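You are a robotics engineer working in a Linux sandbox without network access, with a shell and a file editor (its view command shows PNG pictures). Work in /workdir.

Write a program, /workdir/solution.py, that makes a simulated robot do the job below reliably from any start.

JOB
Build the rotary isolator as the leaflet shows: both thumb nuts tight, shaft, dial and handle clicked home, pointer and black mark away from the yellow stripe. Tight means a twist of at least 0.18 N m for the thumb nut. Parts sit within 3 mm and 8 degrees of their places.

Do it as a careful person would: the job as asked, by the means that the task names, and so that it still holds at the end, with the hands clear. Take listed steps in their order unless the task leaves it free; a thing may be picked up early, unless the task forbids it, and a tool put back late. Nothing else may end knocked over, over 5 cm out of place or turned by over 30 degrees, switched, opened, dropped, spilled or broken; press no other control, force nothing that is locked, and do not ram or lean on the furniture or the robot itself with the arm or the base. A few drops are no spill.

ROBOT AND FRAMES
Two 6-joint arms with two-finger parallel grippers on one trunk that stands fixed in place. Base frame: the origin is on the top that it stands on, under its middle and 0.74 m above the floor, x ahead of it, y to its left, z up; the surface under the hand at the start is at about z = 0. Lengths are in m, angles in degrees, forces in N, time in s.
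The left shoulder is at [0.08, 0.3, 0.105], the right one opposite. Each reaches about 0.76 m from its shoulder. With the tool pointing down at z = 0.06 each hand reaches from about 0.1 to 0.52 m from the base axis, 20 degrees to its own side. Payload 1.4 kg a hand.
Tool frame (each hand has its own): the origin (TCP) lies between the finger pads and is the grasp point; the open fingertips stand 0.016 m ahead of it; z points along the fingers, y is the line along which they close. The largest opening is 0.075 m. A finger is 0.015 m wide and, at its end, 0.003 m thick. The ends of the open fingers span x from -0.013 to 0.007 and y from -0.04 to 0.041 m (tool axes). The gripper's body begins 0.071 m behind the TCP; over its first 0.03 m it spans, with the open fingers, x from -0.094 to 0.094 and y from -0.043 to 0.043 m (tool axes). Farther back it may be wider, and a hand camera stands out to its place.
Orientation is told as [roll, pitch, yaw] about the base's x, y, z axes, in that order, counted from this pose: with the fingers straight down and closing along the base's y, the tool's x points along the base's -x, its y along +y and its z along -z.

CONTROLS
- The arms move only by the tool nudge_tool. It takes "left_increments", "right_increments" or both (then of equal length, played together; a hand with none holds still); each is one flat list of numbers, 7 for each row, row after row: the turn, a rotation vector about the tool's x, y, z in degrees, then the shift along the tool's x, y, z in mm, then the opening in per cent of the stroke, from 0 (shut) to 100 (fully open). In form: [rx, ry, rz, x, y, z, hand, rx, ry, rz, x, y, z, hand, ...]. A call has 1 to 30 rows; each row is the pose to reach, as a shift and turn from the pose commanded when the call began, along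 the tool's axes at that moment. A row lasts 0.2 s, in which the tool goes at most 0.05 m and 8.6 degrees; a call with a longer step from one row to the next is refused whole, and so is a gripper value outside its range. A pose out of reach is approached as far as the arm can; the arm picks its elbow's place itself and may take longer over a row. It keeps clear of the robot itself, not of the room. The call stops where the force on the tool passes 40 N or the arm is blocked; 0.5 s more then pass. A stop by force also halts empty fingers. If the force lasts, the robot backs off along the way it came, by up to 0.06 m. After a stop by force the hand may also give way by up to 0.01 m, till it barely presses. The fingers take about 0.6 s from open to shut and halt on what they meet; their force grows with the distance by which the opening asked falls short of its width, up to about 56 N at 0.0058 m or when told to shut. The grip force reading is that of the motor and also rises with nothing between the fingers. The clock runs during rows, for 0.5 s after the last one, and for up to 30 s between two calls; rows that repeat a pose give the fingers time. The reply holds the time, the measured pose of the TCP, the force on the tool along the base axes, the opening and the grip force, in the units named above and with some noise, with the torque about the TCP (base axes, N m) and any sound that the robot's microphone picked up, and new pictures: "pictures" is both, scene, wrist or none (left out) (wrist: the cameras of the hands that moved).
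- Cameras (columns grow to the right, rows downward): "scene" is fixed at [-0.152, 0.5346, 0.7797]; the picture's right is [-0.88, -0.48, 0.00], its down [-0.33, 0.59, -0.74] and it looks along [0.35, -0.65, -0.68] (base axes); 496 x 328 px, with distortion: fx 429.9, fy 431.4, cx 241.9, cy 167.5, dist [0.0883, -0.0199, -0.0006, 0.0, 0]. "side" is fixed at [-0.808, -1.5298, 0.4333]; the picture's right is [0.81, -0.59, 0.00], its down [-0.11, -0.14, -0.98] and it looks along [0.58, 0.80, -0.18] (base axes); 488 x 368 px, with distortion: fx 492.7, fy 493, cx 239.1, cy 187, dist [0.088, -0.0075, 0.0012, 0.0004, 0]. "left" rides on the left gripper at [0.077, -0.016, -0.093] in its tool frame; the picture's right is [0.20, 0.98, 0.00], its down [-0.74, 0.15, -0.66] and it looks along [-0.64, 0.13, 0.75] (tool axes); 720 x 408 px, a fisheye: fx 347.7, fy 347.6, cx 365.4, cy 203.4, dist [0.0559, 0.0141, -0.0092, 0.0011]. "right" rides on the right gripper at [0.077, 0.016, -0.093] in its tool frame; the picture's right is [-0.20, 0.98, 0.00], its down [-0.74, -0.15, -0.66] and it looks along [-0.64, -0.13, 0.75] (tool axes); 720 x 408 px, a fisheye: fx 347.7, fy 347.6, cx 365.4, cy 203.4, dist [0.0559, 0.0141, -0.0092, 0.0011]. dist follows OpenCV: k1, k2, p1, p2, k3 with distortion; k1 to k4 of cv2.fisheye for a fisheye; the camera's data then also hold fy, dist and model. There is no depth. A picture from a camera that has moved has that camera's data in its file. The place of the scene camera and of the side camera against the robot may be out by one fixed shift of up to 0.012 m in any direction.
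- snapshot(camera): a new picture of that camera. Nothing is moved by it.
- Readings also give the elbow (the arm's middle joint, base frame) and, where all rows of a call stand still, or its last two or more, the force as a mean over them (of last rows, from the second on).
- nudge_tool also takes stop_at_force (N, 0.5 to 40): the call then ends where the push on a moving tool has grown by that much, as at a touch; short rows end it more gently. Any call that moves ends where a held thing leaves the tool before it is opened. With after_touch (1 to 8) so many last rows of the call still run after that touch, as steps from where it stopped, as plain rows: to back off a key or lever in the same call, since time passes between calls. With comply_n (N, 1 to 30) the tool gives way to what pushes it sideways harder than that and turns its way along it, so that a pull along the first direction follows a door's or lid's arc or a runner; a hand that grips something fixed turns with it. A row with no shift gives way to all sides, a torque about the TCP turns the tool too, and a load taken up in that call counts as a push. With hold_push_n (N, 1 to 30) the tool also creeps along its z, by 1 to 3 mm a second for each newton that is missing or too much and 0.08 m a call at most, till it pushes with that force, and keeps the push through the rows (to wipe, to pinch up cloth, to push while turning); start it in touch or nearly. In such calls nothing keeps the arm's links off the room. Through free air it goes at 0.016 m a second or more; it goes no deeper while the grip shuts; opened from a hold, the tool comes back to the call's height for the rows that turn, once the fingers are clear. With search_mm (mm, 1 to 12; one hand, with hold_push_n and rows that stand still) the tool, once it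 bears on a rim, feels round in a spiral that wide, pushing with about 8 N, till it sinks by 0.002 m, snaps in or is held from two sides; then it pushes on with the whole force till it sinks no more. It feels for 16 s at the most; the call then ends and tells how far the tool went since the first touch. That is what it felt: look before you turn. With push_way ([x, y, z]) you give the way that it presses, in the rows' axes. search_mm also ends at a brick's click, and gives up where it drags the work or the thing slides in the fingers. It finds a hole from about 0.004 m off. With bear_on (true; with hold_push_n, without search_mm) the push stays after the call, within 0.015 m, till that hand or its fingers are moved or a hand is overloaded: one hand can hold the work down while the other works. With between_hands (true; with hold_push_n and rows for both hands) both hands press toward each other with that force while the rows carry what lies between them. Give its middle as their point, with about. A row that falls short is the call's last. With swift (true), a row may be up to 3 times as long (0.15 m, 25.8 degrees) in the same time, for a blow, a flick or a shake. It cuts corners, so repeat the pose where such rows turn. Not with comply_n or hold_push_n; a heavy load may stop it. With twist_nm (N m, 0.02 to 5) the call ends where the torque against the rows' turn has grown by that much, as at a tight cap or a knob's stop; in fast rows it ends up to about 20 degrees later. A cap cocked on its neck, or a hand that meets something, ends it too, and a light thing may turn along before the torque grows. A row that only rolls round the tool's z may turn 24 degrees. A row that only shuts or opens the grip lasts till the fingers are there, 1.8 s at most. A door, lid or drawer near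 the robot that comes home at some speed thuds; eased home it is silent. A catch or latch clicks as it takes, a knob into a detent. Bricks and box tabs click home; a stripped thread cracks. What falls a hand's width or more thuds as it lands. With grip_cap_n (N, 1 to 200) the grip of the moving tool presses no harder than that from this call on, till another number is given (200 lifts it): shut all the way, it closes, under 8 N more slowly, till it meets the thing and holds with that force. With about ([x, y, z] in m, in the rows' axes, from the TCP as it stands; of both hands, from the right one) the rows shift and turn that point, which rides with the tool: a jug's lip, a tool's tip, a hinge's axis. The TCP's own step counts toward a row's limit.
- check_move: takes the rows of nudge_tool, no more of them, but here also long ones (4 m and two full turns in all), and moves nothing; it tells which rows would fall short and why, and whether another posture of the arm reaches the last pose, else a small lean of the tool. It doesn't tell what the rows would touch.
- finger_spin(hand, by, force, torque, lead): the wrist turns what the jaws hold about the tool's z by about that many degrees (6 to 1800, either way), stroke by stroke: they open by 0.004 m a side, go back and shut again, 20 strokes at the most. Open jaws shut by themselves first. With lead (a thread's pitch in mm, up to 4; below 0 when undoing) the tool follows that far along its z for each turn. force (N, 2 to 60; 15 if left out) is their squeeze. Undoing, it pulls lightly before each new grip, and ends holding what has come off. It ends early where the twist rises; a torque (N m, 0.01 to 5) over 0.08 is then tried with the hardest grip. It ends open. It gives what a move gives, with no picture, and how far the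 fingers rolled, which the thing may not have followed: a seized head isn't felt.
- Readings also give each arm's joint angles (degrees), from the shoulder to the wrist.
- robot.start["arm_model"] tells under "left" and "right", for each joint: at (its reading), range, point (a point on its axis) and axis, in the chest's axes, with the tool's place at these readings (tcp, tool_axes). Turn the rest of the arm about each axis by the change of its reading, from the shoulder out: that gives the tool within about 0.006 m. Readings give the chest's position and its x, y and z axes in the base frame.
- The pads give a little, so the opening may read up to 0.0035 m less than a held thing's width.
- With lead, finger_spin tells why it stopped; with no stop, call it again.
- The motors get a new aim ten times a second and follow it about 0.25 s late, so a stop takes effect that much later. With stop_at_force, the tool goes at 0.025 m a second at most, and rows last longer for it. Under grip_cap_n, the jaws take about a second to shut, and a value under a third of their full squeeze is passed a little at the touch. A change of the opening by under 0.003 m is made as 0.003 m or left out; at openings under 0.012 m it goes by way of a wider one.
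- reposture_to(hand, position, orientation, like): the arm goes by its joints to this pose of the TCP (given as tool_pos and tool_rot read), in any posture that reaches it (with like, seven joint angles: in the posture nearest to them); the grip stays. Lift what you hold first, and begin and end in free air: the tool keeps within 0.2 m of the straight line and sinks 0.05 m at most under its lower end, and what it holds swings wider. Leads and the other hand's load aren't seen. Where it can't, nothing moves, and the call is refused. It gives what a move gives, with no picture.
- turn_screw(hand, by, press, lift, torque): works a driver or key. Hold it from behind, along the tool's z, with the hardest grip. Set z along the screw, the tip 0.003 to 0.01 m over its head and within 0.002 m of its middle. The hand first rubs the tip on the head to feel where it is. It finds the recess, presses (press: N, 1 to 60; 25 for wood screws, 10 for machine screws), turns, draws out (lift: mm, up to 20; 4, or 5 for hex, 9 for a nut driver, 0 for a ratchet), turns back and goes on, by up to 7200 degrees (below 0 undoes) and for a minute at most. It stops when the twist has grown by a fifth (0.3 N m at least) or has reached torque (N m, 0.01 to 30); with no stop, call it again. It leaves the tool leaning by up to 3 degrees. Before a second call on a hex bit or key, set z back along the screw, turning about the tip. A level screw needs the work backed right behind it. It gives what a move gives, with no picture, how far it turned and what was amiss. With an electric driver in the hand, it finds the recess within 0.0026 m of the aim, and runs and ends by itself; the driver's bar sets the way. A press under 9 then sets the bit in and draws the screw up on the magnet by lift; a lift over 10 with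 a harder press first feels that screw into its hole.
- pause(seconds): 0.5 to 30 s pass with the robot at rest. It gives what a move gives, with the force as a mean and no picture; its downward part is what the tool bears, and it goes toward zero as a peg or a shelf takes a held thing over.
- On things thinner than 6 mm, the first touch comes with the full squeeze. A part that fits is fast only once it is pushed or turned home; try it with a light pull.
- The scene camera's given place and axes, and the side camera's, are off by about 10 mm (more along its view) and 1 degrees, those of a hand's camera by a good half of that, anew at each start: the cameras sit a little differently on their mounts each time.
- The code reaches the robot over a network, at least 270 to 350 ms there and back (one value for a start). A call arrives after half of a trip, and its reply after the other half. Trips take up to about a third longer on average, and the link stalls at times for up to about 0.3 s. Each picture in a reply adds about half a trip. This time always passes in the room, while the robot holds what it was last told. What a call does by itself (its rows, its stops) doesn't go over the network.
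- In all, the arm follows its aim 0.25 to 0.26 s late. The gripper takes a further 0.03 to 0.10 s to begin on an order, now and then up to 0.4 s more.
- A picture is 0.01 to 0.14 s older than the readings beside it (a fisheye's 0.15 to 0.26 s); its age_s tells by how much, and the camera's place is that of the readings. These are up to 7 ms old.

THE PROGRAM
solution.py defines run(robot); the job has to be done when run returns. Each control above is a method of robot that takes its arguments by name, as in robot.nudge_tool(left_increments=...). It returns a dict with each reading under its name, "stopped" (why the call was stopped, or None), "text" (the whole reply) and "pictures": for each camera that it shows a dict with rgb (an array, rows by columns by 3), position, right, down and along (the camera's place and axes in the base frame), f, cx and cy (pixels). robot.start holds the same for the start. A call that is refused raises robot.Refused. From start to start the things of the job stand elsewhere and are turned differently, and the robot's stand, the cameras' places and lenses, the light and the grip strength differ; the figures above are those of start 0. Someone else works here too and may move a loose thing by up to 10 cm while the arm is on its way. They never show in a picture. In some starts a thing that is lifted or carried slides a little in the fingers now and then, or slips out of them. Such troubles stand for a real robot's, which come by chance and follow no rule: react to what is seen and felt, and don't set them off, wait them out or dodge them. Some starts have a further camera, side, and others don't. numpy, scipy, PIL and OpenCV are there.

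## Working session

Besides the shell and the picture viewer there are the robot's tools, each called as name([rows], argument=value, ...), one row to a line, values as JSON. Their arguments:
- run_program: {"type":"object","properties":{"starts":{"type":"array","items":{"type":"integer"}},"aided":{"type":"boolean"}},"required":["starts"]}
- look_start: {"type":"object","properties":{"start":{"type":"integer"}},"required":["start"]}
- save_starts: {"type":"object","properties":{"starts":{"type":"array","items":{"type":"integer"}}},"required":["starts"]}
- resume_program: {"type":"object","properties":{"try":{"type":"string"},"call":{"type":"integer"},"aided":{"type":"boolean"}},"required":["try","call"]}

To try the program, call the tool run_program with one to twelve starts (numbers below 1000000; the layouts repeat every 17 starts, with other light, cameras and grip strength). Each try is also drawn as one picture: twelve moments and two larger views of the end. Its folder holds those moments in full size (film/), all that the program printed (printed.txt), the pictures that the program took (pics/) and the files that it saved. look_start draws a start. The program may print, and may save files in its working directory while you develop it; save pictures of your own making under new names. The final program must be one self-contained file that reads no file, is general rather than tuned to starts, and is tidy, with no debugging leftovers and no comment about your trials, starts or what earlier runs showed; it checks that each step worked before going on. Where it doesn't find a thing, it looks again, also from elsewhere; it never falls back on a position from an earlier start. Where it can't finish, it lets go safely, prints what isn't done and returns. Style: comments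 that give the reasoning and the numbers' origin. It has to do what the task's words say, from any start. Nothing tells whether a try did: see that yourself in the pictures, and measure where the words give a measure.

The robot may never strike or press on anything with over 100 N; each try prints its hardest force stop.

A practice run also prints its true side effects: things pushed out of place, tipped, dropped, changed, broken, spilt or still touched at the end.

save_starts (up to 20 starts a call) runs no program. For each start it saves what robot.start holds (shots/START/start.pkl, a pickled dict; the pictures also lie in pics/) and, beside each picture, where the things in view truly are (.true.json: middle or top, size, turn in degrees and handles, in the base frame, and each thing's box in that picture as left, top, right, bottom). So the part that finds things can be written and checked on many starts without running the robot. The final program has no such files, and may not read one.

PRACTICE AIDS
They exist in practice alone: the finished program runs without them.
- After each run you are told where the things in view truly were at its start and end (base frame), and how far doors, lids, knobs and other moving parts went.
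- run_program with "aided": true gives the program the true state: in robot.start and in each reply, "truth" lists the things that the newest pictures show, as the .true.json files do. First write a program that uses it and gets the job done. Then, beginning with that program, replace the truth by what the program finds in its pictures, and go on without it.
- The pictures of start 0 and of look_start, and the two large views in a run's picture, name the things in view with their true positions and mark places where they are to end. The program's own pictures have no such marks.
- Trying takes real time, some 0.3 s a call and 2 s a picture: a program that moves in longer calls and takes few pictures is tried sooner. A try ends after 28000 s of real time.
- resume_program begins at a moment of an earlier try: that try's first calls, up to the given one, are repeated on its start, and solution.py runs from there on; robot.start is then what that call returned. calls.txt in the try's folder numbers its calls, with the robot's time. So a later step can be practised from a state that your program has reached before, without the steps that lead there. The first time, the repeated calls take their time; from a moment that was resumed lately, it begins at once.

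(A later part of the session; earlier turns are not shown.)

```bash
cd /workdir; cat dev/src/a_maths.py dev/src/b_shapes.py
```

```text
"""Build the rotary isolator of the leaflet."""
import functools
import itertools

import cv2
import numpy as np
from scipy.spatial import ConvexHull, cKDTree
from scipy.spatial.transform import Rotation

# Lengths are millimetres and angles radians; the robot's units are met only at its calls.
DEG = np.pi / 180
UP = np.array([0.0, 0.0, 1.0])
FINGERS_DOWN = np.diag([-1.0, 1.0, -1.0])       # the tool's axes at roll = pitch = yaw = 0
LOT = 250                                       # poses that are worked on at once


# --------------------------------------------------------------------------- poses (4 x 4)

def pose(turn=(0, 0, 0), at=(0, 0, 0)):
    """Pose from a rotation vector and a place; stacks of either give a stack of poses."""
    turn, at = np.broadcast_arrays(np.asarray(turn, float), np.asarray(at, float))
    out = np.zeros(turn.shape[:-1] + (4, 4))
    out[..., :3, :3] = Rotation.from_rotvec(turn.reshape(-1, 3).copy()).as_matrix().reshape(turn.shape + (3,))
    out[..., :3, 3], out[..., 3, 3] = at, 1
    return out


def frame(axes, at):
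    """Pose from three nearly square axes (columns) and a place."""
    u, _, v = np.linalg.svd(axes)
    out = pose(at=at)
    out[:3, :3] = u @ v
    return out


def shift(x=0.0, y=0.0, z=0.0, yaw=0.0):
    return pose((0, 0, yaw), (x, y, z))


def twist(v):
    """Pose from six numbers: shift, then rotation vector."""
    return pose(v[..., 3:], v[..., :3])


def untwist(m):
    turn = Rotation.from_matrix(m[..., :3, :3].reshape(-1, 3, 3)).as_rotvec()
    return np.concatenate([m[..., :3, 3], turn.reshape(m.shape[:-2] + (3,))], -1)


def invert(m):
    out = np.zeros_like(m)
    out[..., :3, :3] = np.swapaxes(m[..., :3, :3], -1, -2)
    out[..., :3, 3] = -(out[..., :3, :3] @ m[..., :3, 3:])[..., 0]
    out[..., 3, 3] = 1
    return out


def place(m, points):
    """The points carried by a pose, or by each of a stack of poses."""
    return points @ np.swapaxes(m[..., :3, :3], -1, -2) + m[..., None, :3, 3]


def skew(a):
    return np.array([[0, -a[2], a[1]], [a[2], 0, -a[0]], [-a[1], a[0], 0.0]])


def adjoint(m):
    """Turns a small twist in the frame m into the same motion told in m's parent."""
    r = m[:3, :3]
    return np.block([[r, skew(m[:3, 3]) @ r], [np.zeros((3, 3)), r]])


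def norm(v):
    return np.linalg.norm(v, axis=-1)


def yaw_of(m):
    return np.arctan2(m[..., 1, 0], m[..., 0, 0])


def wrap(angle, period=2 * np.pi):
    return (angle + period / 2) % period - period / 2


def rod_distance(points, a, b):
    """Distance of the points from the stretch between a and b; stacks of all three will do."""
    way, points = (b - a)[..., None, :], points - a[..., None, :]
    share = (points * way).sum(-1, keepdims=True) / (way * way).sum(-1, keepdims=True)
    return norm(points - share.clip(0, 1) * way)


def in_lots(function, stack, size=LOT):
    """A function of a long stack, worked out lot by lot to spare memory."""
    return np.concatenate([function(stack[i:i + size]) for i in range(0, len(stack), size)])


def spreads(mm, degrees):
    """Six standard deviations of a pose; each argument is one number or three."""
    return np.r_[np.ones(3) * mm, np.ones(3) * degrees * DEG]


# --------------------------------------------------------------------------- shapes

class Solids:
    """A union of convex solids, each the hull of its corners."""

    def __init__(self, corner_sets):
        self.corner_sets = [np.asarray(c, float) for c in corner_sets]
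        planes = [np.unique(ConvexHull(c).equations.round(6), axis=0) for c in self.corner_sets]
        self.first = np.cumsum([0] + [len(p) for p in planes[:-1]])
        self.normals, self.offsets = np.vstack(planes)[:, :3], np.vstack(planes)[:, 3]
        self.corners = np.vstack(self.corner_sets)
        self.middle = (self.corners.min(0) + self.corners.max(0)) / 2
        self.radius = norm(self.corners - self.middle).max()

    def distance(self, points):
        """Distance to the nearest solid, below 0 inside; near edges it errs on the small side."""
        above = (points @ self.normals.T + self.offsets).astype(np.float32)
        return np.maximum.reduceat(above, self.first, axis=-1).min(-1)

    def hides(self, eye, points, grow=-0.1):
        """Whether the line from the eye to each point runs through a solid."""
        rate = (points - eye) @ self.normals.T
        rate[rate == 0] = 1e-12
        cut = (grow - self.offsets - self.normals @ eye) / rate
        enters = np.maximum.reduceat(np.where(rate < 0, cut, 0), self.first, axis=1)
        leaves = np.minimum.reduceat(np.where(rate > 0, cut, 1), self.first, axis=1)
        return ((enters < leaves) & (enters < 1) & (leaves > 0)).any(1)


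def rect(width, depth, x=0.0, y=0.0):
    return np.array([[-width, -depth], [width, -depth], [width, depth], [-width, depth]]) / 2 + [x, y]


def oval(width, depth=None, x=0.0, y=0.0, sides=16):
    a = np.arange(sides) * 2 * np.pi / sides
    return np.c_[np.cos(a) * width / 2 + x, np.sin(a) * (depth or width) / 2 + y]


def raised(outline, *heights):
    return np.vstack([np.c_[outline, np.full(len(outline), z)] for z in heights])


def outward(outline):
    side = np.roll(outline, -1, 0) - outline
    return np.c_[side[:, 1], -side[:, 0], np.zeros(len(side))] / norm(side)[:, None]


def inset(outline, points):
    """How far each point lies inside a convex outline, seen from above."""
    normals = outward(outline)[:, :2]
    return ((normals * outline).sum(1) - points[:, :2] @ normals.T).min(1)


def along(a, b, step):
    n = max(1, int(norm(b - a) / step + 0.437))
    return a + (np.arange(n)[:, None] + 0.5) / n * (b - a)


class Shape(Solids):
    """A part as upright prisms (outline, foot, top, colour) with flat marks (outline, height,
    colour) on their upper faces; a mark without colour is a hole.  It is sampled into edge
    points, which a pose is fitted to, and into coloured skin points, which tell parts apart."""

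    def __init__(self, prisms, marks=(), step=2.5, holes_below=()):
        super().__init__([raised(outline, foot, top) for outline, foot, top, _ in prisms])
        self.sample_edges(prisms, marks, holes_below, step)
        self.sample_skin(prisms, marks, holes_below, step)
        _, one_per_cell = np.unique((self.points / 4).round(), axis=0, return_index=True)
        self.hull_points = self.points[one_per_cell]
        self.top = self.corners[:, 2].max()
        wider = (self.corners[:, None, :2] + oval(16, sides=8)).reshape(-1, 2)
        wider = wider[ConvexHull(wider).vertices]
        self.ring = raised(np.vstack([along(a, b, 4) for a, b in zip(wider, np.roll(wider, 1, 0))]), 0)

    def sample_edges(self, prisms, marks, holes_below, step):
        lines = []                                  # from, to, the normals of the two faces
        for outline, foot, top, _ in prisms:
            low, high, normals = raised(outline, foot), raised(outline, top), outward(outline)
            for i in range(len(outline)):
                lines += [(high[i - 1], high[i], UP, normals[i - 1]),
                          (low[i - 1], low[i], -UP, normals[i - 1]),
                          (low[i], high[i], normals[i - 1], normals[i])]
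        for outline, z, side in [m[:2] + (UP,) for m in marks] + [h + (-UP,) for h in holes_below]:
            ring = raised(outline, z)
            lines += [(ring[i - 1], ring[i], side, side) for i in range(len(ring))]
        rows = [(p, (b - a) / norm(b - a), n1, n2) for a, b, n1, n2 in lines for p in along(a, b, step)]
        points, ways, n1, n2 = map(np.array, zip(*rows))
        # An edge of a prism is none of the part where a neighbour covers it or carries its face on.
        one, other, both = (self.distance(points + 0.1 * v) < 0 for v in (n1 - n2, n2 - n1, n1 + n2))
        keep = ~((one != other) & ~both | one & other & both) | (n1 == n2).all(1)
        self.points, self.ways, self.faces = points[keep], ways[keep], (n1[keep], n2[keep])
        self.rounded = ((n1 * n2).sum(1) > 0.8)[keep] & (np.abs(self.ways[:, 2]) > 0.5)

    def sample_skin(self, prisms, marks, holes_below, step):
        def fill(outline, z, pitch, margin):
            low, high = outline.min(0), outline.max(0)
            xs, ys = (along(low[k:k + 1], high[k:k + 1], pitch)[:, 0] for k in (0, 1))
            grid = raised(np.array(list(itertools.product(xs, ys))), z)
            return grid[inset(outline, grid) > margin]

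        patches = []                                # points, normal, colour, whether it is a mark
        for outline, foot, top, colour in prisms:
            patches += [(fill(outline, top, 2 * step, 0.7), UP, colour, False),
                        (fill(outline, foot, 2 * step, 0.7), -UP, colour, False)]
            heights = along(np.array([foot]), np.array([top]), 2 * step)[:, 0]
            for i, normal in enumerate(outward(outline)):
                side = along(outline[i], outline[(i + 1) % len(outline)], 2 * step)
                patches.append((raised(side, *heights), normal, colour, False))
        rows = []
        for points, normal, colour, _ in patches:
            bare = self.distance(points + 0.1 * normal) > 0
            for outline, z, *_ in list(marks) + list(holes_below):
                bare &= (points[:, 2] != z) | (inset(outline, points) < -0.7)
            rows += [(p, normal, colour, False) for p in points[bare]]
        for outline, z, colour in marks:
            if colour:
                pitch = max(1.5, np.ptp(outline, axis=0).prod() ** 0.5 / 4)
                rows += [(p, UP, colour, True) for p in fill(outline, z, pitch, 0.6)]
        self.skin, self.skin_normals, self.skin_colours, self.marked = map(np.array, zip(*rows))

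    def edges_seen_from(self, eye):
        """Edge points in view; the seams of a rounded side count only as its outline."""
        one, other = (((eye - self.points) * n).sum(1) > 0 for n in self.faces)
        index = np.flatnonzero(np.where(self.rounded, one != other, one | other))
        return index[~self.hides(eye, self.points[index])]

    def skin_seen_from(self, eye):
        sight = eye - self.skin
        index = np.flatnonzero((sight * self.skin_normals).sum(1) > 0.3 * norm(sight))
        return index[~self.hides(eye, self.skin[index])]


# Each part's origin is the middle of its foot; its -y side faces the yellow stripe when it is
# built in.  The sizes were measured in close pictures of the parts.
STUD_X, STUD_TOP, BLOCK_TOP = 38.0, 83.0, 16.0
DECK_HEIGHT, DECK_FLOOR, SLOT_Y = 16.0, 4.0, -20.0


def frame_walls(width, depth, wall, y, foot, top, colour):
    return ([(rect(width, wall, 0, y + s * (depth - wall) / 2), foot, top, colour) for s in (-1, 1)]
            + [(rect(wall, depth - 2 * wall, s * (width - wall) / 2, y), foot, top, colour) for s in (-1, 1)])


def deck_shape(colour):
    blocks = [(rect(19, 56, s * 37.5), DECK_FLOOR, DECK_HEIGHT, colour) for s in (-1, 1)]
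    holes = [oval(7.1, x=-STUD_X), oval(7.1, x=STUD_X), oval(12)]
    return Shape([(rect(94, 56), 0, DECK_FLOOR, colour)] + blocks
                 + frame_walls(40, 13.5, 1.5, SLOT_Y, DECK_FLOOR, DECK_FLOOR + 3, colour),
                 [(holes[0], DECK_HEIGHT, None), (holes[1], DECK_HEIGHT, None), (holes[2], DECK_FLOOR, None)]
                 + [(rect(7, 9, s * 24.5, SLOT_Y), DECK_FLOOR, "copper") for s in (-1, 1)],
                 holes_below=[(h, 0) for h in holes])


def plate_shape():
    holes = [oval(6.9, x=-STUD_X), oval(6.9, x=STUD_X), oval(11.8)]
    ribs = [(rect(44, 4, 0, s * 26), 5, 13, "white") for s in (-1, 1)]
    return Shape([(rect(94, 56), 0, 5, "white")] + ribs + frame_walls(30, 30, 2.5, 0, 5, 9.7, "white"),
                 [(h, 5, None) for h in holes], holes_below=[(h, 0) for h in holes])


SHAPES = {
    "base": Shape([(rect(140, 90), 0, 6, "blue"), (rect(94, 56), 6, BLOCK_TOP, "black")]
                  + [(oval(5.4, x=s * STUD_X), BLOCK_TOP, STUD_TOP, "steel") for s in (-1, 1)],
                  [(rect(26.8, 20.8), BLOCK_TOP, "black"), (rect(95, 10, 0, -37.2), 6, "yellow")], step=3),
    "shaft": Shape([(rect(26, 20), 0, 6, "white"), (rect(7.6, 7.6), 6, 93.6, "steel")], step=2),
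    "brown deck": deck_shape("brown"),
    "black deck": deck_shape("black"),
    "grey deck": deck_shape("grey"),
    "cam": Shape([(oval(19, 26, sides=28), 0, 11, "white")],
                 [(rect(8.4, 8.4), 11, None)] + [(rect(4, 5, 0, s * 9.4), 11, "red") for s in (-1, 1)],
                 step=1.3, holes_below=[(rect(8.4, 8.4), 0)]),
    "bridge": Shape([(rect(36, 8.9), 0, 8.9, "copper")],
                    [(oval(6, x=s * 13.4, sides=10), 8.9, "rivet") for s in (-1, 1)], step=1.3),
    "end plate": plate_shape(),
    "nut": Shape([(oval(26, sides=12), 3, 13, "black"), (oval(12, sides=12), 0, 3, "brass")],
                 [(oval(6.5), 13, None)], step=1.3),
    "dial": Shape([(rect(56, 56), 15.5, 24, "orange"), (rect(24, 24), 0, 15.5, "orange")],
                  [(oval(12), 24, None), (rect(8, 8, 0, 24), 24, "ink")], step=2),
    "handle": Shape([(oval(38, sides=32), 0, 12, "red"),
                     (np.array([[-6, -19], [6, -19], [6, 11.5], [0, 19.5], [-6, 11.5]]), 12, 29, "red")],
                    [(np.array([[-3.8, 4], [3.8, 4], [0, 18]]), 29, "white")], step=1.5),
}

# The gripper in the tool's frame, from the robot's description and pictures of the hand.  A
# finger is a wedge that widens to -x and thickens outward; its y counts from its pad.
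TIP_Z = 16.0
STROKE = 75.0
FINGER_SECTIONS = [raised(np.array([[back, pad], [front, pad], [front, outer], [back, outer]]), z)
                   for z, back, front, pad, outer in ((TIP_Z + 0.5, -7, 5.5, 0, 3), (-11, -30.5, 6, 0, 8),
                                                      (-35, -53, 6.3, 1, 18), (-50, -74, 6.5, 1.5, 24),
                                                      (-58, -94, 6.5, 1.5, 25), (-71, -94, 6.5, 1.5, 25))]
FINGER = Solids([np.vstack(pair) for pair in zip(FINGER_SECTIONS, FINGER_SECTIONS[1:])])
HAND_BODY = Solids([raised(rect(102, 86, -43), -101, -71),          # rails
                    raised(rect(80, 76, -43), -200, -101),          # motor
                    raised(rect(80, 40, 35), -135, -105),           # the camera's bracket
                    raised(rect(36, 68, 84), -122, -84)])           # the camera, of either hand


def wire(solids, step):
    """Points on the edges of four-sided solids."""
    pairs = [(i, (i + 1) % 4 + 4 * (i // 4)) for i in range(8)] + [(i, i + 4) for i in range(4)]
    return np.vstack([solids.corners] + [along(c[i], c[j], step) for c in solids.corner_sets
                                         for i, j in pairs if norm(c[i] - c[j]) > step])


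FINGER_POINTS, BODY_POINTS = np.unique(wire(FINGER, 11), axis=0), wire(HAND_BODY, 30)
# The robot's own fixtures: the camera pole at the origin, and each arm's plate and column.
FIXTURES = Solids([np.vstack([raised(oval(105, sides=8), 0, 60), raised(oval(70, x=-110, sides=8), 450)])]
                  + [raised(outline + [60, y], foot, top) for y in (-300, 300) for outline, foot, top in
                     ((rect(72, 200), 0, 5), (oval(80, sides=8), 0, 70), (oval(104, sides=8), 70, 135))])
# The leaflet is an A-frame 420 wide and 265 high that leans back by 193 from its front edge.
LEAFLET = Solids([[(x, y, z) for x in (-210, 210) for y, z in ((0, 0), (193, 0), (193, 265), (180, 265))]])


def hand_points(opening):
    finger = FINGER_POINTS + [0, opening / 2, 0]
    return np.vstack([finger, finger * [1, -1, 1], BODY_POINTS])


def hand_distance(points, opening):
    """Distance of points (tool frame) from the gripper."""
    folded = points.copy()
    folded[..., 1] = np.abs(points[..., 1]) - opening / 2
    return np.minimum(FINGER.distance(folded), HAND_BODY.distance(points))


def fingers_hide(eye, points, opening, grow):
    """Whether a finger stands between the eye and each point (tool frame)."""
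    root = [0, opening / 2, 0]
    return np.any([FINGER.hides(eye * side - root, points * side - root, grow)
                   for side in ([1, 1, 1], [1, -1, 1])], axis=0)
```

```bash
cd /workdir; cat dev/src/c_arm.py dev/src/f_moves.py
```

```text
# --------------------------------------------------------------------------- arms

JOINTS = [0, 1, 3, 4, 5, 6]                     # the third of the seven readings is no joint
ROW_MM, ROW_TURN = 36.0, 7.5 * DEG              # a row may take 50 mm and 8.6 degrees
JOINT_MARGIN = 1.5 * DEG
STICTION = np.array([0.02, 0.18, 0.09, 0.25, 0.17, 0.28]) * DEG     # how far behind its aim a joint stays


class Arm:
    """One arm: its kinematics, what has been learnt of their errors, and its calls.

    `q` always means joint angles as the motors read them.  The true joints differ from them by
    offsets and by sag under gravity, and the arm's foot is shifted and tilted: these are its 6, 4
    and 6 `errors`.  `rest` is what that model leaves over near the present posture, and `mount`
    is the true place of the camera on the hand."""

    def __init__(self, robot, side):
        self.robot, self.side = robot, side
        start, model = robot.start, robot.start["arm_model"][side]
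        chest = frame(np.array(start["chest axes"]).T, np.array(start["chest position"]) * 1000)
        self.home = np.array(model["at"])[JOINTS] * DEG
        self.low, self.high = (np.array(model["range"])[JOINTS] * DEG + [JOINT_MARGIN, -JOINT_MARGIN]).T
        self.pivots = place(chest, np.array(model["point"])[JOINTS] * 1000)
        self.axes = np.array(model["axis"])[JOINTS] @ chest[:3, :3].T
        self.axes /= norm(self.axes)[:, None]
        self.home_tool = chest @ frame(np.array(model["tool_axes"]).T, np.array(model["tcp"]) * 1000)
        self.shoulder = self.pivots[0] * [1, 1, 0]
        self.errors, self.rest = np.zeros(16), pose()
        self.command, self.held, self.width, self.slack, self.heard = 100.0, None, 0.0, np.zeros(6), ""
        self.note(start)
        camera = start["pictures"][side]
        axes = np.c_[camera["right"], camera["down"], camera["along"]]
        self.mount = invert(self.read) @ frame(axes, np.array(camera["position"]) * 1000)
        self.lens, self.finger_fits, self.sure_looks = Lens(camera), 0, 0
        self.q_looked, self.force_looked = self.q, self.force

    # ---- kinematics; all of it takes stacks of postures

    def chain(self, q):
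        """Tool pose, joint pivots and joint axes at these angles."""
        angle = np.asarray(q) - self.home
        m = np.broadcast_to(np.eye(4), angle.shape[:-1] + (4, 4))
        pivots, axes = [], []
        for i, (pivot, axis) in enumerate(zip(self.pivots, self.axes)):
            pivots.append(m[..., :3, :3] @ pivot + m[..., :3, 3])
            axes.append(m[..., :3, :3] @ axis)
            k = np.zeros((4, 4))
            k[:3, :3], k[:3, 3] = skew(axis), np.cross(pivot, axis)
            a = angle[..., i, None, None]
            m = m @ (np.eye(4) + np.sin(a) * k + (1 - np.cos(a)) * (k @ k))
        return m @ self.home_tool, np.stack(pivots, -2), np.stack(axes, -2)

    def loads(self, q):
        """Rough gravity torques (N m) on joints 2 to 5, for links of 0.7 to 1.3 kg."""
        tool, pivots, axes = self.chain(q)
        weights = [((pivots[..., 1, :] + pivots[..., 2, :]) / 2, 0.013, 1),
                   ((pivots[..., 2, :] + pivots[..., 3, :]) / 2, 0.010, 2),
                   (pivots[..., 4, :], 0.007, 3), ((pivots[..., 5, :] + tool[..., :3, 3]) / 2, 0.007, 5)]
        return np.stack([sum(w * (np.cross(UP, c - pivots[..., j, :]) * axes[..., j, :]).sum(-1)
                             for c, w, link in weights if link >= j) for j in range(1, 5)], -1)

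    def true_joints(self, q):
        out = q + self.errors[:6]
        out[..., 1:5] += self.errors[6:10] * self.loads(q)
        return out

    @property
    def foot(self):
        return pose(at=self.shoulder) @ twist(self.errors[10:]) @ pose(at=-self.shoulder)

    def tool_at(self, q):
        return self.foot @ self.chain(self.true_joints(q))[0] @ self.rest

    def sensitivity(self):
        """How the true tool pose (a twist in its own frame) depends on `errors`."""
        tool, pivots, axes = self.chain(self.true_joints(self.q))
        rates = np.c_[np.cross(axes, tool[:3, 3] - pivots) @ tool[:3, :3], axes @ tool[:3, :3]].T
        return np.c_[rates, rates[:, 1:5] * self.loads(self.q), adjoint(invert(tool) @ pose(at=self.shoulder))]

    def descend_on(self, goals, q, rounds, low=-np.inf, high=np.inf, turn_weight=200.0):
        """Damped Newton steps on the plain chain; returns the angles and what is still missing."""
        weight = np.r_[1, 1, 1, [turn_weight] * 3]
        for _ in range(rounds):
            tool, pivots, axes = self.chain(q)
            miss = untwist(goals @ invert(tool))
            miss[..., :3] = goals[..., :3, 3] - tool[..., :3, 3]
            miss *= weight
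            if np.abs(miss).max() < 0.02:
                break
            rates = np.concatenate([np.cross(axes, tool[..., None, :3, 3] - pivots), axes], -1) * weight
            pull = (rates @ miss[..., None])[..., 0]
            rates = rates * ~((q <= low) & (pull < 0) | (q >= high) & (pull > 0))[..., None]
            normal = rates @ np.swapaxes(rates, -1, -2) + 10 * np.eye(6)
            step = np.linalg.solve(normal, rates @ miss[..., None])[..., 0]
            q = np.clip(q + step * np.minimum(1, 0.5 / (np.abs(step).max(-1, keepdims=True) + 1e-9)), low, high)
        return q, norm(miss)

    def solve(self, goals, seed=None, turn_weight=200.0):
        """Angles that bring the true tool to the goals, and whether they get there."""
        goals = invert(self.foot) @ goals @ invert(self.rest)
        if seed is None:
            wrist = place(goals, np.array([[-43.0, 0, -150]]))[..., 0, :] - self.shoulder
            q = np.broadcast_to(self.home, goals.shape[:-2] + (6,)).copy()
            bearing, mirror = np.arctan2(wrist[..., 1], wrist[..., 0]), np.sign(self.axes[0, 2])
            q[..., 0] = mirror * bearing
            q[..., 5] = mirror * wrap(bearing - np.arctan2(-goals[..., 0, 1], goals[..., 1, 1]))
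            q = self.descend_on(goals, q, 8)[0]
        else:
            q = np.broadcast_to(seed, goals.shape[:-2] + (6,))
        for rounds in (6, 3):
            off = self.true_joints(q) - q
            q, miss = self.descend_on(goals, np.clip(q, self.low, self.high) + off, rounds,
                                      self.low + off, self.high + off, turn_weight)
            q = q - off
        return q, miss < 0.5

    def approach(self, goals, seed=None):
        """The same, but with a joint at its limit the tool may lean by up to 4 degrees."""
        q, reached = self.solve(goals, seed)
        return (q, reached) if reached.all() else self.solve(goals, q, turn_weight=7.0)

    @property
    def tool(self):
        return self.tool_at(self.q)

    @property
    def bears(self):
        """Whether the tool rests on something; in free air the force reads up to 3 N."""
        return self.force[2] > 5

    # ---- calls

    def note(self, reply):
        """Take over the readings of a reply."""
        def get(name):
            return np.array(reply[f"{self.side}_{name}"], float)

        turn = Rotation.from_euler("xyz", get("tool_rot"), degrees=True).as_matrix()
        self.read = frame(turn @ FINGERS_DOWN, get("tool_pos") * 1000)
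        # The pose is told more finely than the angles, so these are refined to match it.
        self.q = self.descend_on(self.read, get("joint angles")[JOINTS] * DEG, 4)[0]
        self.aim = self.read
        self.opening, self.force = float(get("width")) * 1000, get("contact_force")
        self.reply = reply
        self.heard += " ".join(line for line in reply.get("text", "").splitlines() if "heard" in line)

    def rows(self, poses):
        steps = untwist(invert(self.aim) @ poses)
        for last, turn in zip(steps[:, 3:], steps[1:, 3:]):
            if norm(turn - last) > np.pi:       # go on past half a turn rather than flip over
                turn *= 1 - 2 * np.pi / norm(turn)
        return np.c_[steps[:, 3:] / DEG, steps[:, :3], np.full(len(steps), self.command)]

    def play(self, path, still=0, picture=False, pressing=False, opening=None, at_row=None, **options):
        """Run through the postures, a row each, then stand for `still` rows.  The fingers go to
        the `opening`, if any, `at_row` or else at the end.  Returns whether all rows ran.  Rows count
        from the pose last commanded, which is taken to be the one measured: that works off
        friction and sag.  Only while `pressing` do the two differ."""
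        poses, before = self.chain(np.vstack([path] + [path[-1:]] * still))[0], self.q
        commands = np.full(len(poses), self.command)
        if opening is not None:
            commands[len(path) if at_row is None else at_row:] = min(100.0, 100 * opening / STROKE)
        while len(poses):
            # Rotation vectors stretch as they grow; a new call begins before a step gets too long.
            rows = self.rows(poses[:30])
            far = norm(np.diff(rows[:, :3], axis=0, prepend=0)) > (25 if options.get("swift") else 8.5)
            count = max(1, far.argmax()) if far.any() else len(far)
            rows[:count, 6], self.command = commands[:count], commands[count - 1]
            now, poses, commands = poses[:count], poses[count:], commands[count:]
            arguments = {f"{self.side}_increments": rows[:count].round(3).ravel().tolist(), **options}
            if picture and not len(poses):
                arguments["pictures"] = "wrist"
            self.note(self.robot.nudge_tool(**arguments))
            if self.reply["stopped"]:
                return False
            if pressing or len(poses):
                self.aim = now[-1]
        moved = np.abs(self.q - before) > 0.04 * DEG
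        last = path[-1] - (path[-2] if len(path) > 1 else before)
        self.slack = np.where(moved, np.sign(last) * STICTION, (self.slack + path[-1] - before).clip(-STICTION, STICTION))
        return True

    def eased(self, q):
        """What to ask for so that the joints, with their friction, stop at q."""
        way = q - self.q
        return q + (np.abs(way) > 0.04 * DEG) * (np.sign(way) * STICTION - self.slack)

    def between(self, a, b, pace=1.0):
        """Postures from a (left out) to b, evenly spaced and no more than a row apart."""
        fine = self.chain(np.linspace(a, b, 9))[0]
        steps = untwist(invert(fine[:-1]) @ fine[1:])
        rows = 8 * max(norm(steps[:, :3]).max() / ROW_MM, norm(steps[:, 3:]).max() / ROW_TURN) / pace
        return np.linspace(a, b, int(rows) + 2)[1:]

    def line(self, goal, step):
        """Postures on the straight way of the true tool to the goal, or None if out of reach."""
        tool = self.tool
        way = untwist(invert(tool) @ goal)
        count = int(max(norm(way[:3]) / step, norm(way[3:]) / ROW_TURN)) + 1
        path, reached = self.approach(tool @ twist(np.linspace(0 * way, way, count + 1)[1:]), self.q)
        return path if reached.all() else None


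# --------------------------------------------------------------------------- moving about

FAR = 30.0                                      # gaps beyond this are not worked out
SPOTS = CHART[::12, ::12].reshape(-1, 3)
# The robot won't move nearer to itself than some balls and rods allow; these were fitted, within
# 4 mm, to what check_move passes.  A ball is x, y, z, radius; a finger's y counts from its pad.
LINK_RADIUS = 54.0
CAMERA_BALL = np.array([77.0, 16, -93, 22])
HAND_BALLS = np.array([[-11.0, 0, -80, 43], [-67, 0, -83, 44]])
FINGER_BALLS = np.array([[-5.0, -2, -3, 15], [-10, -4, -57, 32], [-75, 20, -62, 11]])
POLE_RODS = (((32, 0, 0), (-123, 0, 450), 22), ((6, 0, 0), (6, 0, 35), 49))


class Trouble(Exception):
    """A step did not work; the state of things has been noted, so it can be tried anew."""


class Mover(World):
    """Plans and makes moves that keep clear of everything known."""

    def __init__(self, robot):
        super().__init__(robot)
        self.robot, self.surveyed = robot, False
        self.random = np.random.default_rng(0)
        # Postures with the hand up and its camera looking down, to choose views and detours from.
        low, high = np.array([[-125, -50, 40, -20, 30, -115], [125, 60, 150, 85, 150, 115]]) * DEG
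        for arm in self.arms:
            q = self.random.uniform(low, high, (100000, 6))
            tool = in_lots(arm.tool_at, q, 5000)
            camera = tool @ arm.mount
            arm.park = arm.home
            arm.postures = q[(camera[:, 2, 2] < -0.72) & (camera[:, 2, 3] < 370) & (tool[:, 2, 3] > 110)]
        for arm in self.arms:
            self.glimpse(arm, self.take_in(arm, robot.start["pictures"][arm.side]))

    def other(self, arm):
        return self.arms[arm is self.arms[0]]

    @staticmethod
    def links(pivots):
        """Points along upper arm, forearm and wrist."""
        share = np.array([0.25, 0.5, 0.75, 1.0])[:, None]
        return np.concatenate([pivots[..., i, None, :] * (1 - share) + pivots[..., i + 1, None, :] * share
                               for i in range(1, 5)], -2)

    @staticmethod
    def hand_gap(in_hand, shape, opening):
        """Gap between the gripper and a shape at each of these poses in the tool's frame."""
        gap = np.full(len(in_hand), FAR)
        near = hand_distance(place(in_hand, shape.middle[None])[:, 0], opening) < shape.radius + FAR
        if near.any():
            tips = hand_points(opening)
            tips = tips[tips[:, 2] > -12]
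            gap[near] = np.minimum(hand_distance(place(in_hand[near], shape.hull_points), opening).min(1),
                                   shape.distance(place(invert(in_hand[near]), tips)).min(1))
        return np.minimum(gap, FAR)

    @staticmethod
    def part_gap(poses, shape, other):
        """Gap between a shape at each of these poses in another's frame, and that other."""
        gap = np.full(len(poses), FAR)
        near = other.distance(place(poses, shape.middle[None])[:, 0]) < shape.radius + FAR
        if near.any():
            gap[near] = np.minimum(other.distance(place(poses[near], shape.hull_points)).min(1),
                                   shape.distance(place(invert(poses[near]), other.hull_points)).min(1))
        return np.minimum(gap, FAR)

    def own_gap(self, arm, q, opening):
        """Gap of an arm to the pole, the arms' feet and its own shoulder and upper arm: as the
        robot's own check sees it, which goes by the readings, and as it truly is."""
        tool, pivots, _ = arm.chain(q)
        finger = FINGER_BALLS + [0, opening / 2, 0, 0]
        balls = np.vstack([CAMERA_BALL * [1, -np.sign(arm.shoulder[1]), 1, 1], HAND_BALLS, finger, finger * [1, -1, 1, 1]])
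        middles, ahead = place(tool, balls[:, :3]), (pivots[:, 1] - pivots[:, 0]) * [1, 1, 0]
        motor = arm.shoulder + 44 * ahead / norm(ahead)[:, None] + 97 * UP
        gaps = [norm(middles - motor[:, None]) - 25, rod_distance(middles, pivots[:, 1], pivots[:, 2]) - 42]
        gaps += [norm(np.maximum(np.abs(middles - a.shoulder) - [7, 72, 46], 0)) - 33 for a in self.arms]
        gaps = [gap - balls[:, 3] for gap in gaps]
        points = np.concatenate([middles, self.links(pivots)], 1)
        radii = np.r_[balls[:, 3], np.full(points.shape[1] - len(balls), LINK_RADIUS)]
        gaps += [rod_distance(points, np.array(a), np.array(b)) - radius - radii for a, b, radius in POLE_RODS]
        gripper, true = hand_points(opening), arm.tool_at(q)
        gaps += [FIXTURES.distance(place(true, gripper[gripper[:, 0] < 10][::3])) - 3,
                 FIXTURES.distance(place(true, arm.mount[None, :3, 3])) - 18]
        return np.concatenate(gaps, 1).min(1)

    def room_gap(self, arm, q, opening, load=None, parked=False):
        """Gap of the arm to the robot, and to the leaflet and the fences less 10 mm for what the
        chart may be off.  The other arm counts as it stands, or as parked."""
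        def links(arm, q):
            return self.links(place(arm.foot, arm.chain(arm.true_joints(q))[1]))

        tools, gaps = arm.tool_at(q), [self.own_gap(arm, q, opening)]
        hand, limbs = place(tools, hand_points(opening)[::3]), links(arm, q)
        if load is not None:
            part = place(tools @ load[1], load[0].hull_points[::6])
            gaps.append(FIXTURES.distance(part + 2 * UP).min(1))
            hand = np.concatenate([hand, part], 1)
        other = self.other(arm)
        stands = other.park if parked else other.q
        theirs = cKDTree(np.vstack([links(other, stands), place(other.tool_at(stands), hand_points(STROKE)[::3])]))
        gaps += [theirs.query(hand[:, ::4])[0].min(1) - LINK_RADIUS - 10, theirs.query(limbs)[0].min(1) - 2 * LINK_RADIUS - 10]
        for points, radius in ((hand, 10), (limbs, LINK_RADIUS + 10)):
            gaps.append(-(points[..., :2] @ self.fences[:, :2].T + self.fences[:, 2]).max((1, 2)) - radius)
            if self.leaflet is not None:
                # An arm whose camera has not yet seen known things may be 30 mm off the chart.
                doubt = 30 / (1 + arm.sure_looks)
                gaps.append(LEAFLET.distance(place(invert(self.leaflet), points)).min(1) - radius - doubt)
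        if not self.surveyed:
            # Until the table is known, stay over the height of any part and near the shoulder.
            gaps += [hand[..., 2].min(1) - 115, 370 - norm(hand[..., :2] - arm.shoulder[:2]).max(1)]
        return np.min(gaps, axis=0)

    def things_gap(self, tools, opening, ignore=(), load=None):
        """Gap of the gripper, and of its load (shape, pose in hand), to the things."""
        gap = np.full(len(tools), FAR)
        for thing in self.found():
            if thing not in ignore and not isinstance(thing.parent, Arm):
                at = thing.world
                gap = np.minimum(gap, self.hand_gap(invert(tools) @ at, thing.shape, opening))
                if load is not None:
                    gap = np.minimum(gap, self.part_gap(invert(at) @ tools @ load[1], load[0], thing.shape))
        return gap

    def gap(self, arm, q):
        """Gap of the arm as it is, with what it holds, to everything."""
        if len(q) > LOT:
            return in_lots(lambda some: self.gap(arm, some), q)
        load = arm.held and (arm.held.shape, arm.held.pose)
        tools, lowest = arm.tool_at(q), hand_points(arm.opening)
        if load:
            lowest = np.vstack([lowest, place(load[1], load[0].corners)])
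        return np.min([self.room_gap(arm, q, arm.opening, load), self.things_gap(tools, arm.opening, (), load),
                       place(tools, lowest)[..., 2].min(1)], axis=0)

    def route(self, arm, goal, start=None, margin=14.0):
        """Corners of a free way to a posture, or None.  It goes straight in the joints if it
        can, else back along the fingers, across and in, else round by some raised posture."""
        start = arm.q if start is None else start
        ends = np.array([start, goal])
        end_gaps, end_places = self.gap(arm, ends), arm.tool_at(ends)[:, :3, 3]
        known = {}

        def free(a, b):
            key = a.tobytes() + b.tobytes()
            if key not in known:
                q = arm.between(a, b, pace=0.4)
                # Near either end the way may be as narrow as it is there.
                away = norm(arm.tool_at(q)[:, None, :3, 3] - end_places)
                needed = end_gaps - 1.5 + 0.1 * np.maximum(away - 30, 0) + np.clip(-end_gaps, 0, 0.4 * away)
                needed = np.minimum(needed.min(1), margin)
                known[key] = all((self.gap(arm, q[k::3]) >= needed[k::3]).all() for k in range(min(3, len(q))))
            return known[key]

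        def raised_by(q, height):
            goal = shift(z=max(height - 55, 0)) @ arm.tool_at(q) @ shift(z=-min(height, 55))
            return arm.solve(goal, q, turn_weight=20.0)[0] if height else q

        heights = (0, 25, 55, 90, 130)
        outs, ins = ([raised_by(q, h) for h in heights] for q in ends)
        pairs = sorted(itertools.product(range(len(heights)), repeat=2), key=sum)
        ways = [[outs[i], ins[j]] for i, j in pairs]
        detours = arm.postures[np.argsort(norm(arm.postures - start) + norm(arm.postures - goal))[:300]]
        detours = detours[self.gap(arm, detours) > margin][::3][:25]
        ways += [[outs[i], via, ins[j]] for i, j in ((1, 1), (3, 1), (1, 3), (3, 3), (0, 0)) for via in detours]
        refusals = 0
        for way in ways:
            corners = [start] + way + [goal]
            corners = [start] + [b for a, b in zip(corners, corners[1:]) if a is not b and norm(a - b) > 0]
            if refusals < 12 and all(free(a, b) for a, b in zip(corners, corners[1:])):
                if self.allowed(arm, corners):
                    return corners
                refusals += 1
        return None

    def allowed(self, arm, corners):
        """Whether the robot's own check passes the way, with the fingers as they are."""
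        q = np.vstack([arm.between(a, b) for a, b in zip(corners, corners[1:])] or corners)
        rows = arm.rows(arm.chain(q[::-(len(q) // 30 + 1)][::-1])[0])
        try:
            reply = self.robot.check_move(**{f"{arm.side}_increments": rows.round(3).ravel().tolist()})
        except self.robot.Refused:
            return False
        self.log("check", None, None, reply["text"][:200])
        return "every row is in reach" in reply["text"]

    def follow_route(self, arm, corners, look=False, **options):
        """Go along the corners, resting a row at each so that the lagging arm does not cut it.
        A part is carried at half the pace."""
        legs = [arm.between(a, b, 0.5 if arm.held else 1.0) for a, b in zip(corners, corners[1:])] or [corners[0][None]]
        path = np.vstack([np.vstack([leg, leg[-1:]]) for leg in legs])
        return self.step(arm, path, look=look, **options)

    def step(self, arm, path, look=False, still=0, **options):
        """Run a path, with a picture at its end if asked; that has to wait for the arm to rest."""
        if not arm.play(path, max(still, 2 * look), look, **options):
            raise Trouble(f"the {arm.side} arm was stopped: {arm.reply['stopped']}")
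        if "out of reach" in arm.reply["text"] and norm((arm.read - arm.chain(path[-1])[0])[:3, 3]) > 5:
            raise Trouble(f"the {arm.side} arm falls short of its aim")
        if look:
            return self.take_in(arm, arm.reply["pictures"][arm.side])

    def look(self, arm):
        return self.step(arm, arm.q[None], look=True)

    def rest(self, arm):
        """Park an arm out of the other's way."""
        if norm(arm.q - arm.park) > 3 * DEG:
            corners = self.route(arm, arm.park)
            if corners:
                self.follow_route(arm, corners)

    def choose_park(self, arm):
        """A raised posture on the arm's own side, well clear of everything."""
        choice = np.vstack([arm.home, arm.postures])
        hand = place(arm.tool_at(choice), BODY_POINTS)
        aside = (hand[..., 1] * np.sign(arm.shoulder[1])).min(1) > 210
        choice = choice[aside & (norm(hand[..., :2] - arm.shoulder[:2]).min(1) > 130)]
        arm.park = choice[np.argmax(np.minimum(self.gap(arm, choice), 28) - norm(choice - arm.home))]

    def view(self, arm, spots, worth, farthest=460.0):
        """Take a picture from the posture that shows most of what the spots are worth.
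        Returns it and which spots it shows."""
        mask = cv2.dilate(self.finger_mask(arm), np.ones((41, 41)))

        def sharpness(q):
            cameras = arm.tool_at(q) @ arm.mount
            points = place(invert(cameras), spots)
            pixels, reach = arm.lens.project(points), norm(points)
            shown = arm.lens.shows(pixels, 45) & (reach < farthest) & (cameras[:, 2:3, 3] > 0.62 * reach)
            return (shown & (sample(mask, pixels, cv2.INTER_NEAREST) == 0)) * (1.3 - 0.6 * reach / farthest)

        merit = in_lots(lambda q: sharpness(q) @ worth, arm.postures) * (1 - 0.05 * norm(arm.postures - arm.q))
        # New postures tell more about the arm's errors, and show what was hidden before.
        used = np.array([q for a, q, _ in self.glimpses if a is arm][-8:] + [arm.q])
        merit *= 1 - 0.5 * np.exp(-(norm(arm.postures[:, None] - used).min(1) / 0.6) ** 2)
        order = np.argsort(-merit)
        for group in np.array_split(order, 10):
            group = group[(merit[group] > 0) & (self.gap(arm, arm.postures[group]) > 18)]
            for i in group[:3]:
                corners = self.route(arm, arm.postures[i])
                if corners:
                    return self.follow_route(arm, corners, look=True), sharpness(arm.postures[i:i + 1])[0] > 0
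        return None, None

    def survey(self, wanted, worth, arms, pictures):
        """Look over the table until `wanted()` holds, each time at what is worth most of the
        SPOTS; their worth falls as they are seen."""
        nearer = np.argmin([norm(SPOTS - arm.shoulder) for arm in self.arms], axis=0)
        own = {arm: nearer == i for i, arm in enumerate(self.arms)}
        arm = arms[0]
        for _ in range(pictures):
            if wanted():
                break
            beyond = (SPOTS[:, :2] @ self.fences[:, :2].T + self.fences[:, 2]).max(1) > 100
            arm = max(arms, key=lambda a: (worth * ~beyond)[own[a]].sum() * (2 if a is arm else 1))
            self.rest(self.other(arm))
            keep = worth > 0.01 * worth.max()
            picture, shown = self.view(arm, SPOTS[keep], (worth * np.where(beyond, 0.3, 1))[keep])
            if picture is None:
                worth[own[arm]] *= 0.3
                continue
            worth[np.flatnonzero(keep)[shown]] *= 0.12
            self.drop_doubtful()
            self.search(arm, picture)
            self.glimpse(arm, picture, anew=not self.surveyed)
        return wanted()

    def within_reach(self):
        """Worth of the SPOTS for a search of the whole table."""
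        reach = np.min([norm(SPOTS - arm.shoulder) for arm in self.arms], axis=0)
        return np.clip((620 - reach) / 150, 0, 1) * np.clip((SPOTS[:, 0] + 80) / 160, 0, 1)

    def leave_leaflet(self, arm):
        """A hand may start under the leaflet's sloping board.  It then first draws out along the
        board without turning, as any other move could catch it."""
        if self.leaflet is None:
            return
        way = self.leaflet[:3, 0] * np.sign((invert(self.leaflet) @ arm.tool)[0, 3])
        tools = pose(at=np.outer(np.arange(0, 160, 10), way)) @ arm.tool
        gaps = LEAFLET.distance(place(invert(self.leaflet) @ tools, hand_points(arm.opening))).min(1)
        self.log("leave", None, None, gaps)
        for tool in tools[np.argmax(gaps > 45):0:-1] if gaps[0] < 30 else []:
            path = arm.line(tool, 10.0)
            if path is not None:
                self.step(arm, path, still=1)
                break

    def tie_in(self, arm):
        """Have an arm look at what the other has found.  Until it has, the two may be 7 degrees
        at odds, and what it finds would be charted centimetres off."""
        self.rest(self.other(arm))
        for _ in range(8):
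            known = self.found()
            if arm.sure_looks >= 4 or not known:
                return
            worth = np.array([t.shape.radius * min(t.seen, 2) for t in known])
            picture, _ = self.view(arm, np.array([t.middle for t in known]), worth)
            if picture is None:
                return
            self.glimpse(arm, picture)

    def explore(self):
        """Find the leaflet and the parts.  One arm goes first: the other stays where it is until
        the leaflet, which may stand right beside it, is on the chart."""
        worth = self.within_reach()
        for pictures in (6, 2, 2):
            self.survey(lambda: False, worth, self.arms[:1], pictures)
            self.find_leaflet()
            if self.leaflet is not None:
                break
        self.leave_leaflet(self.arms[1])
        self.arms[1].park = self.arms[1].q
        self.tie_in(self.arms[1])
        self.survey(lambda: False, worth, self.arms[::-1], 3)
        self.survey(lambda: not self.missing() and all(t.seen > 1 for t in self.things if t.shape.radius > 40),
                    worth, self.arms[::-1], 10)
        self.find_leaflet()
        self.surveyed = True
        for arm in self.arms:
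            self.choose_park(arm)

    def look_for(self, wanted, around):
        """Search round a place, then everywhere."""
        near = np.exp(-0.5 * (norm(SPOTS - around * [1, 1, 0]) / 80) ** 2)
        return self.survey(wanted, near, self.arms, 4) or self.survey(wanted, self.within_reach(), self.arms, 12)

    def drop_doubtful(self, misses=2):
        """A loose thing that pictures fail to show where it should be is missing again."""
        for thing in self.found():
            if thing.parent is None and thing.misses >= min(misses, thing.seen):
                thing.last, thing.pose = thing.pose[:3, 3], None
```

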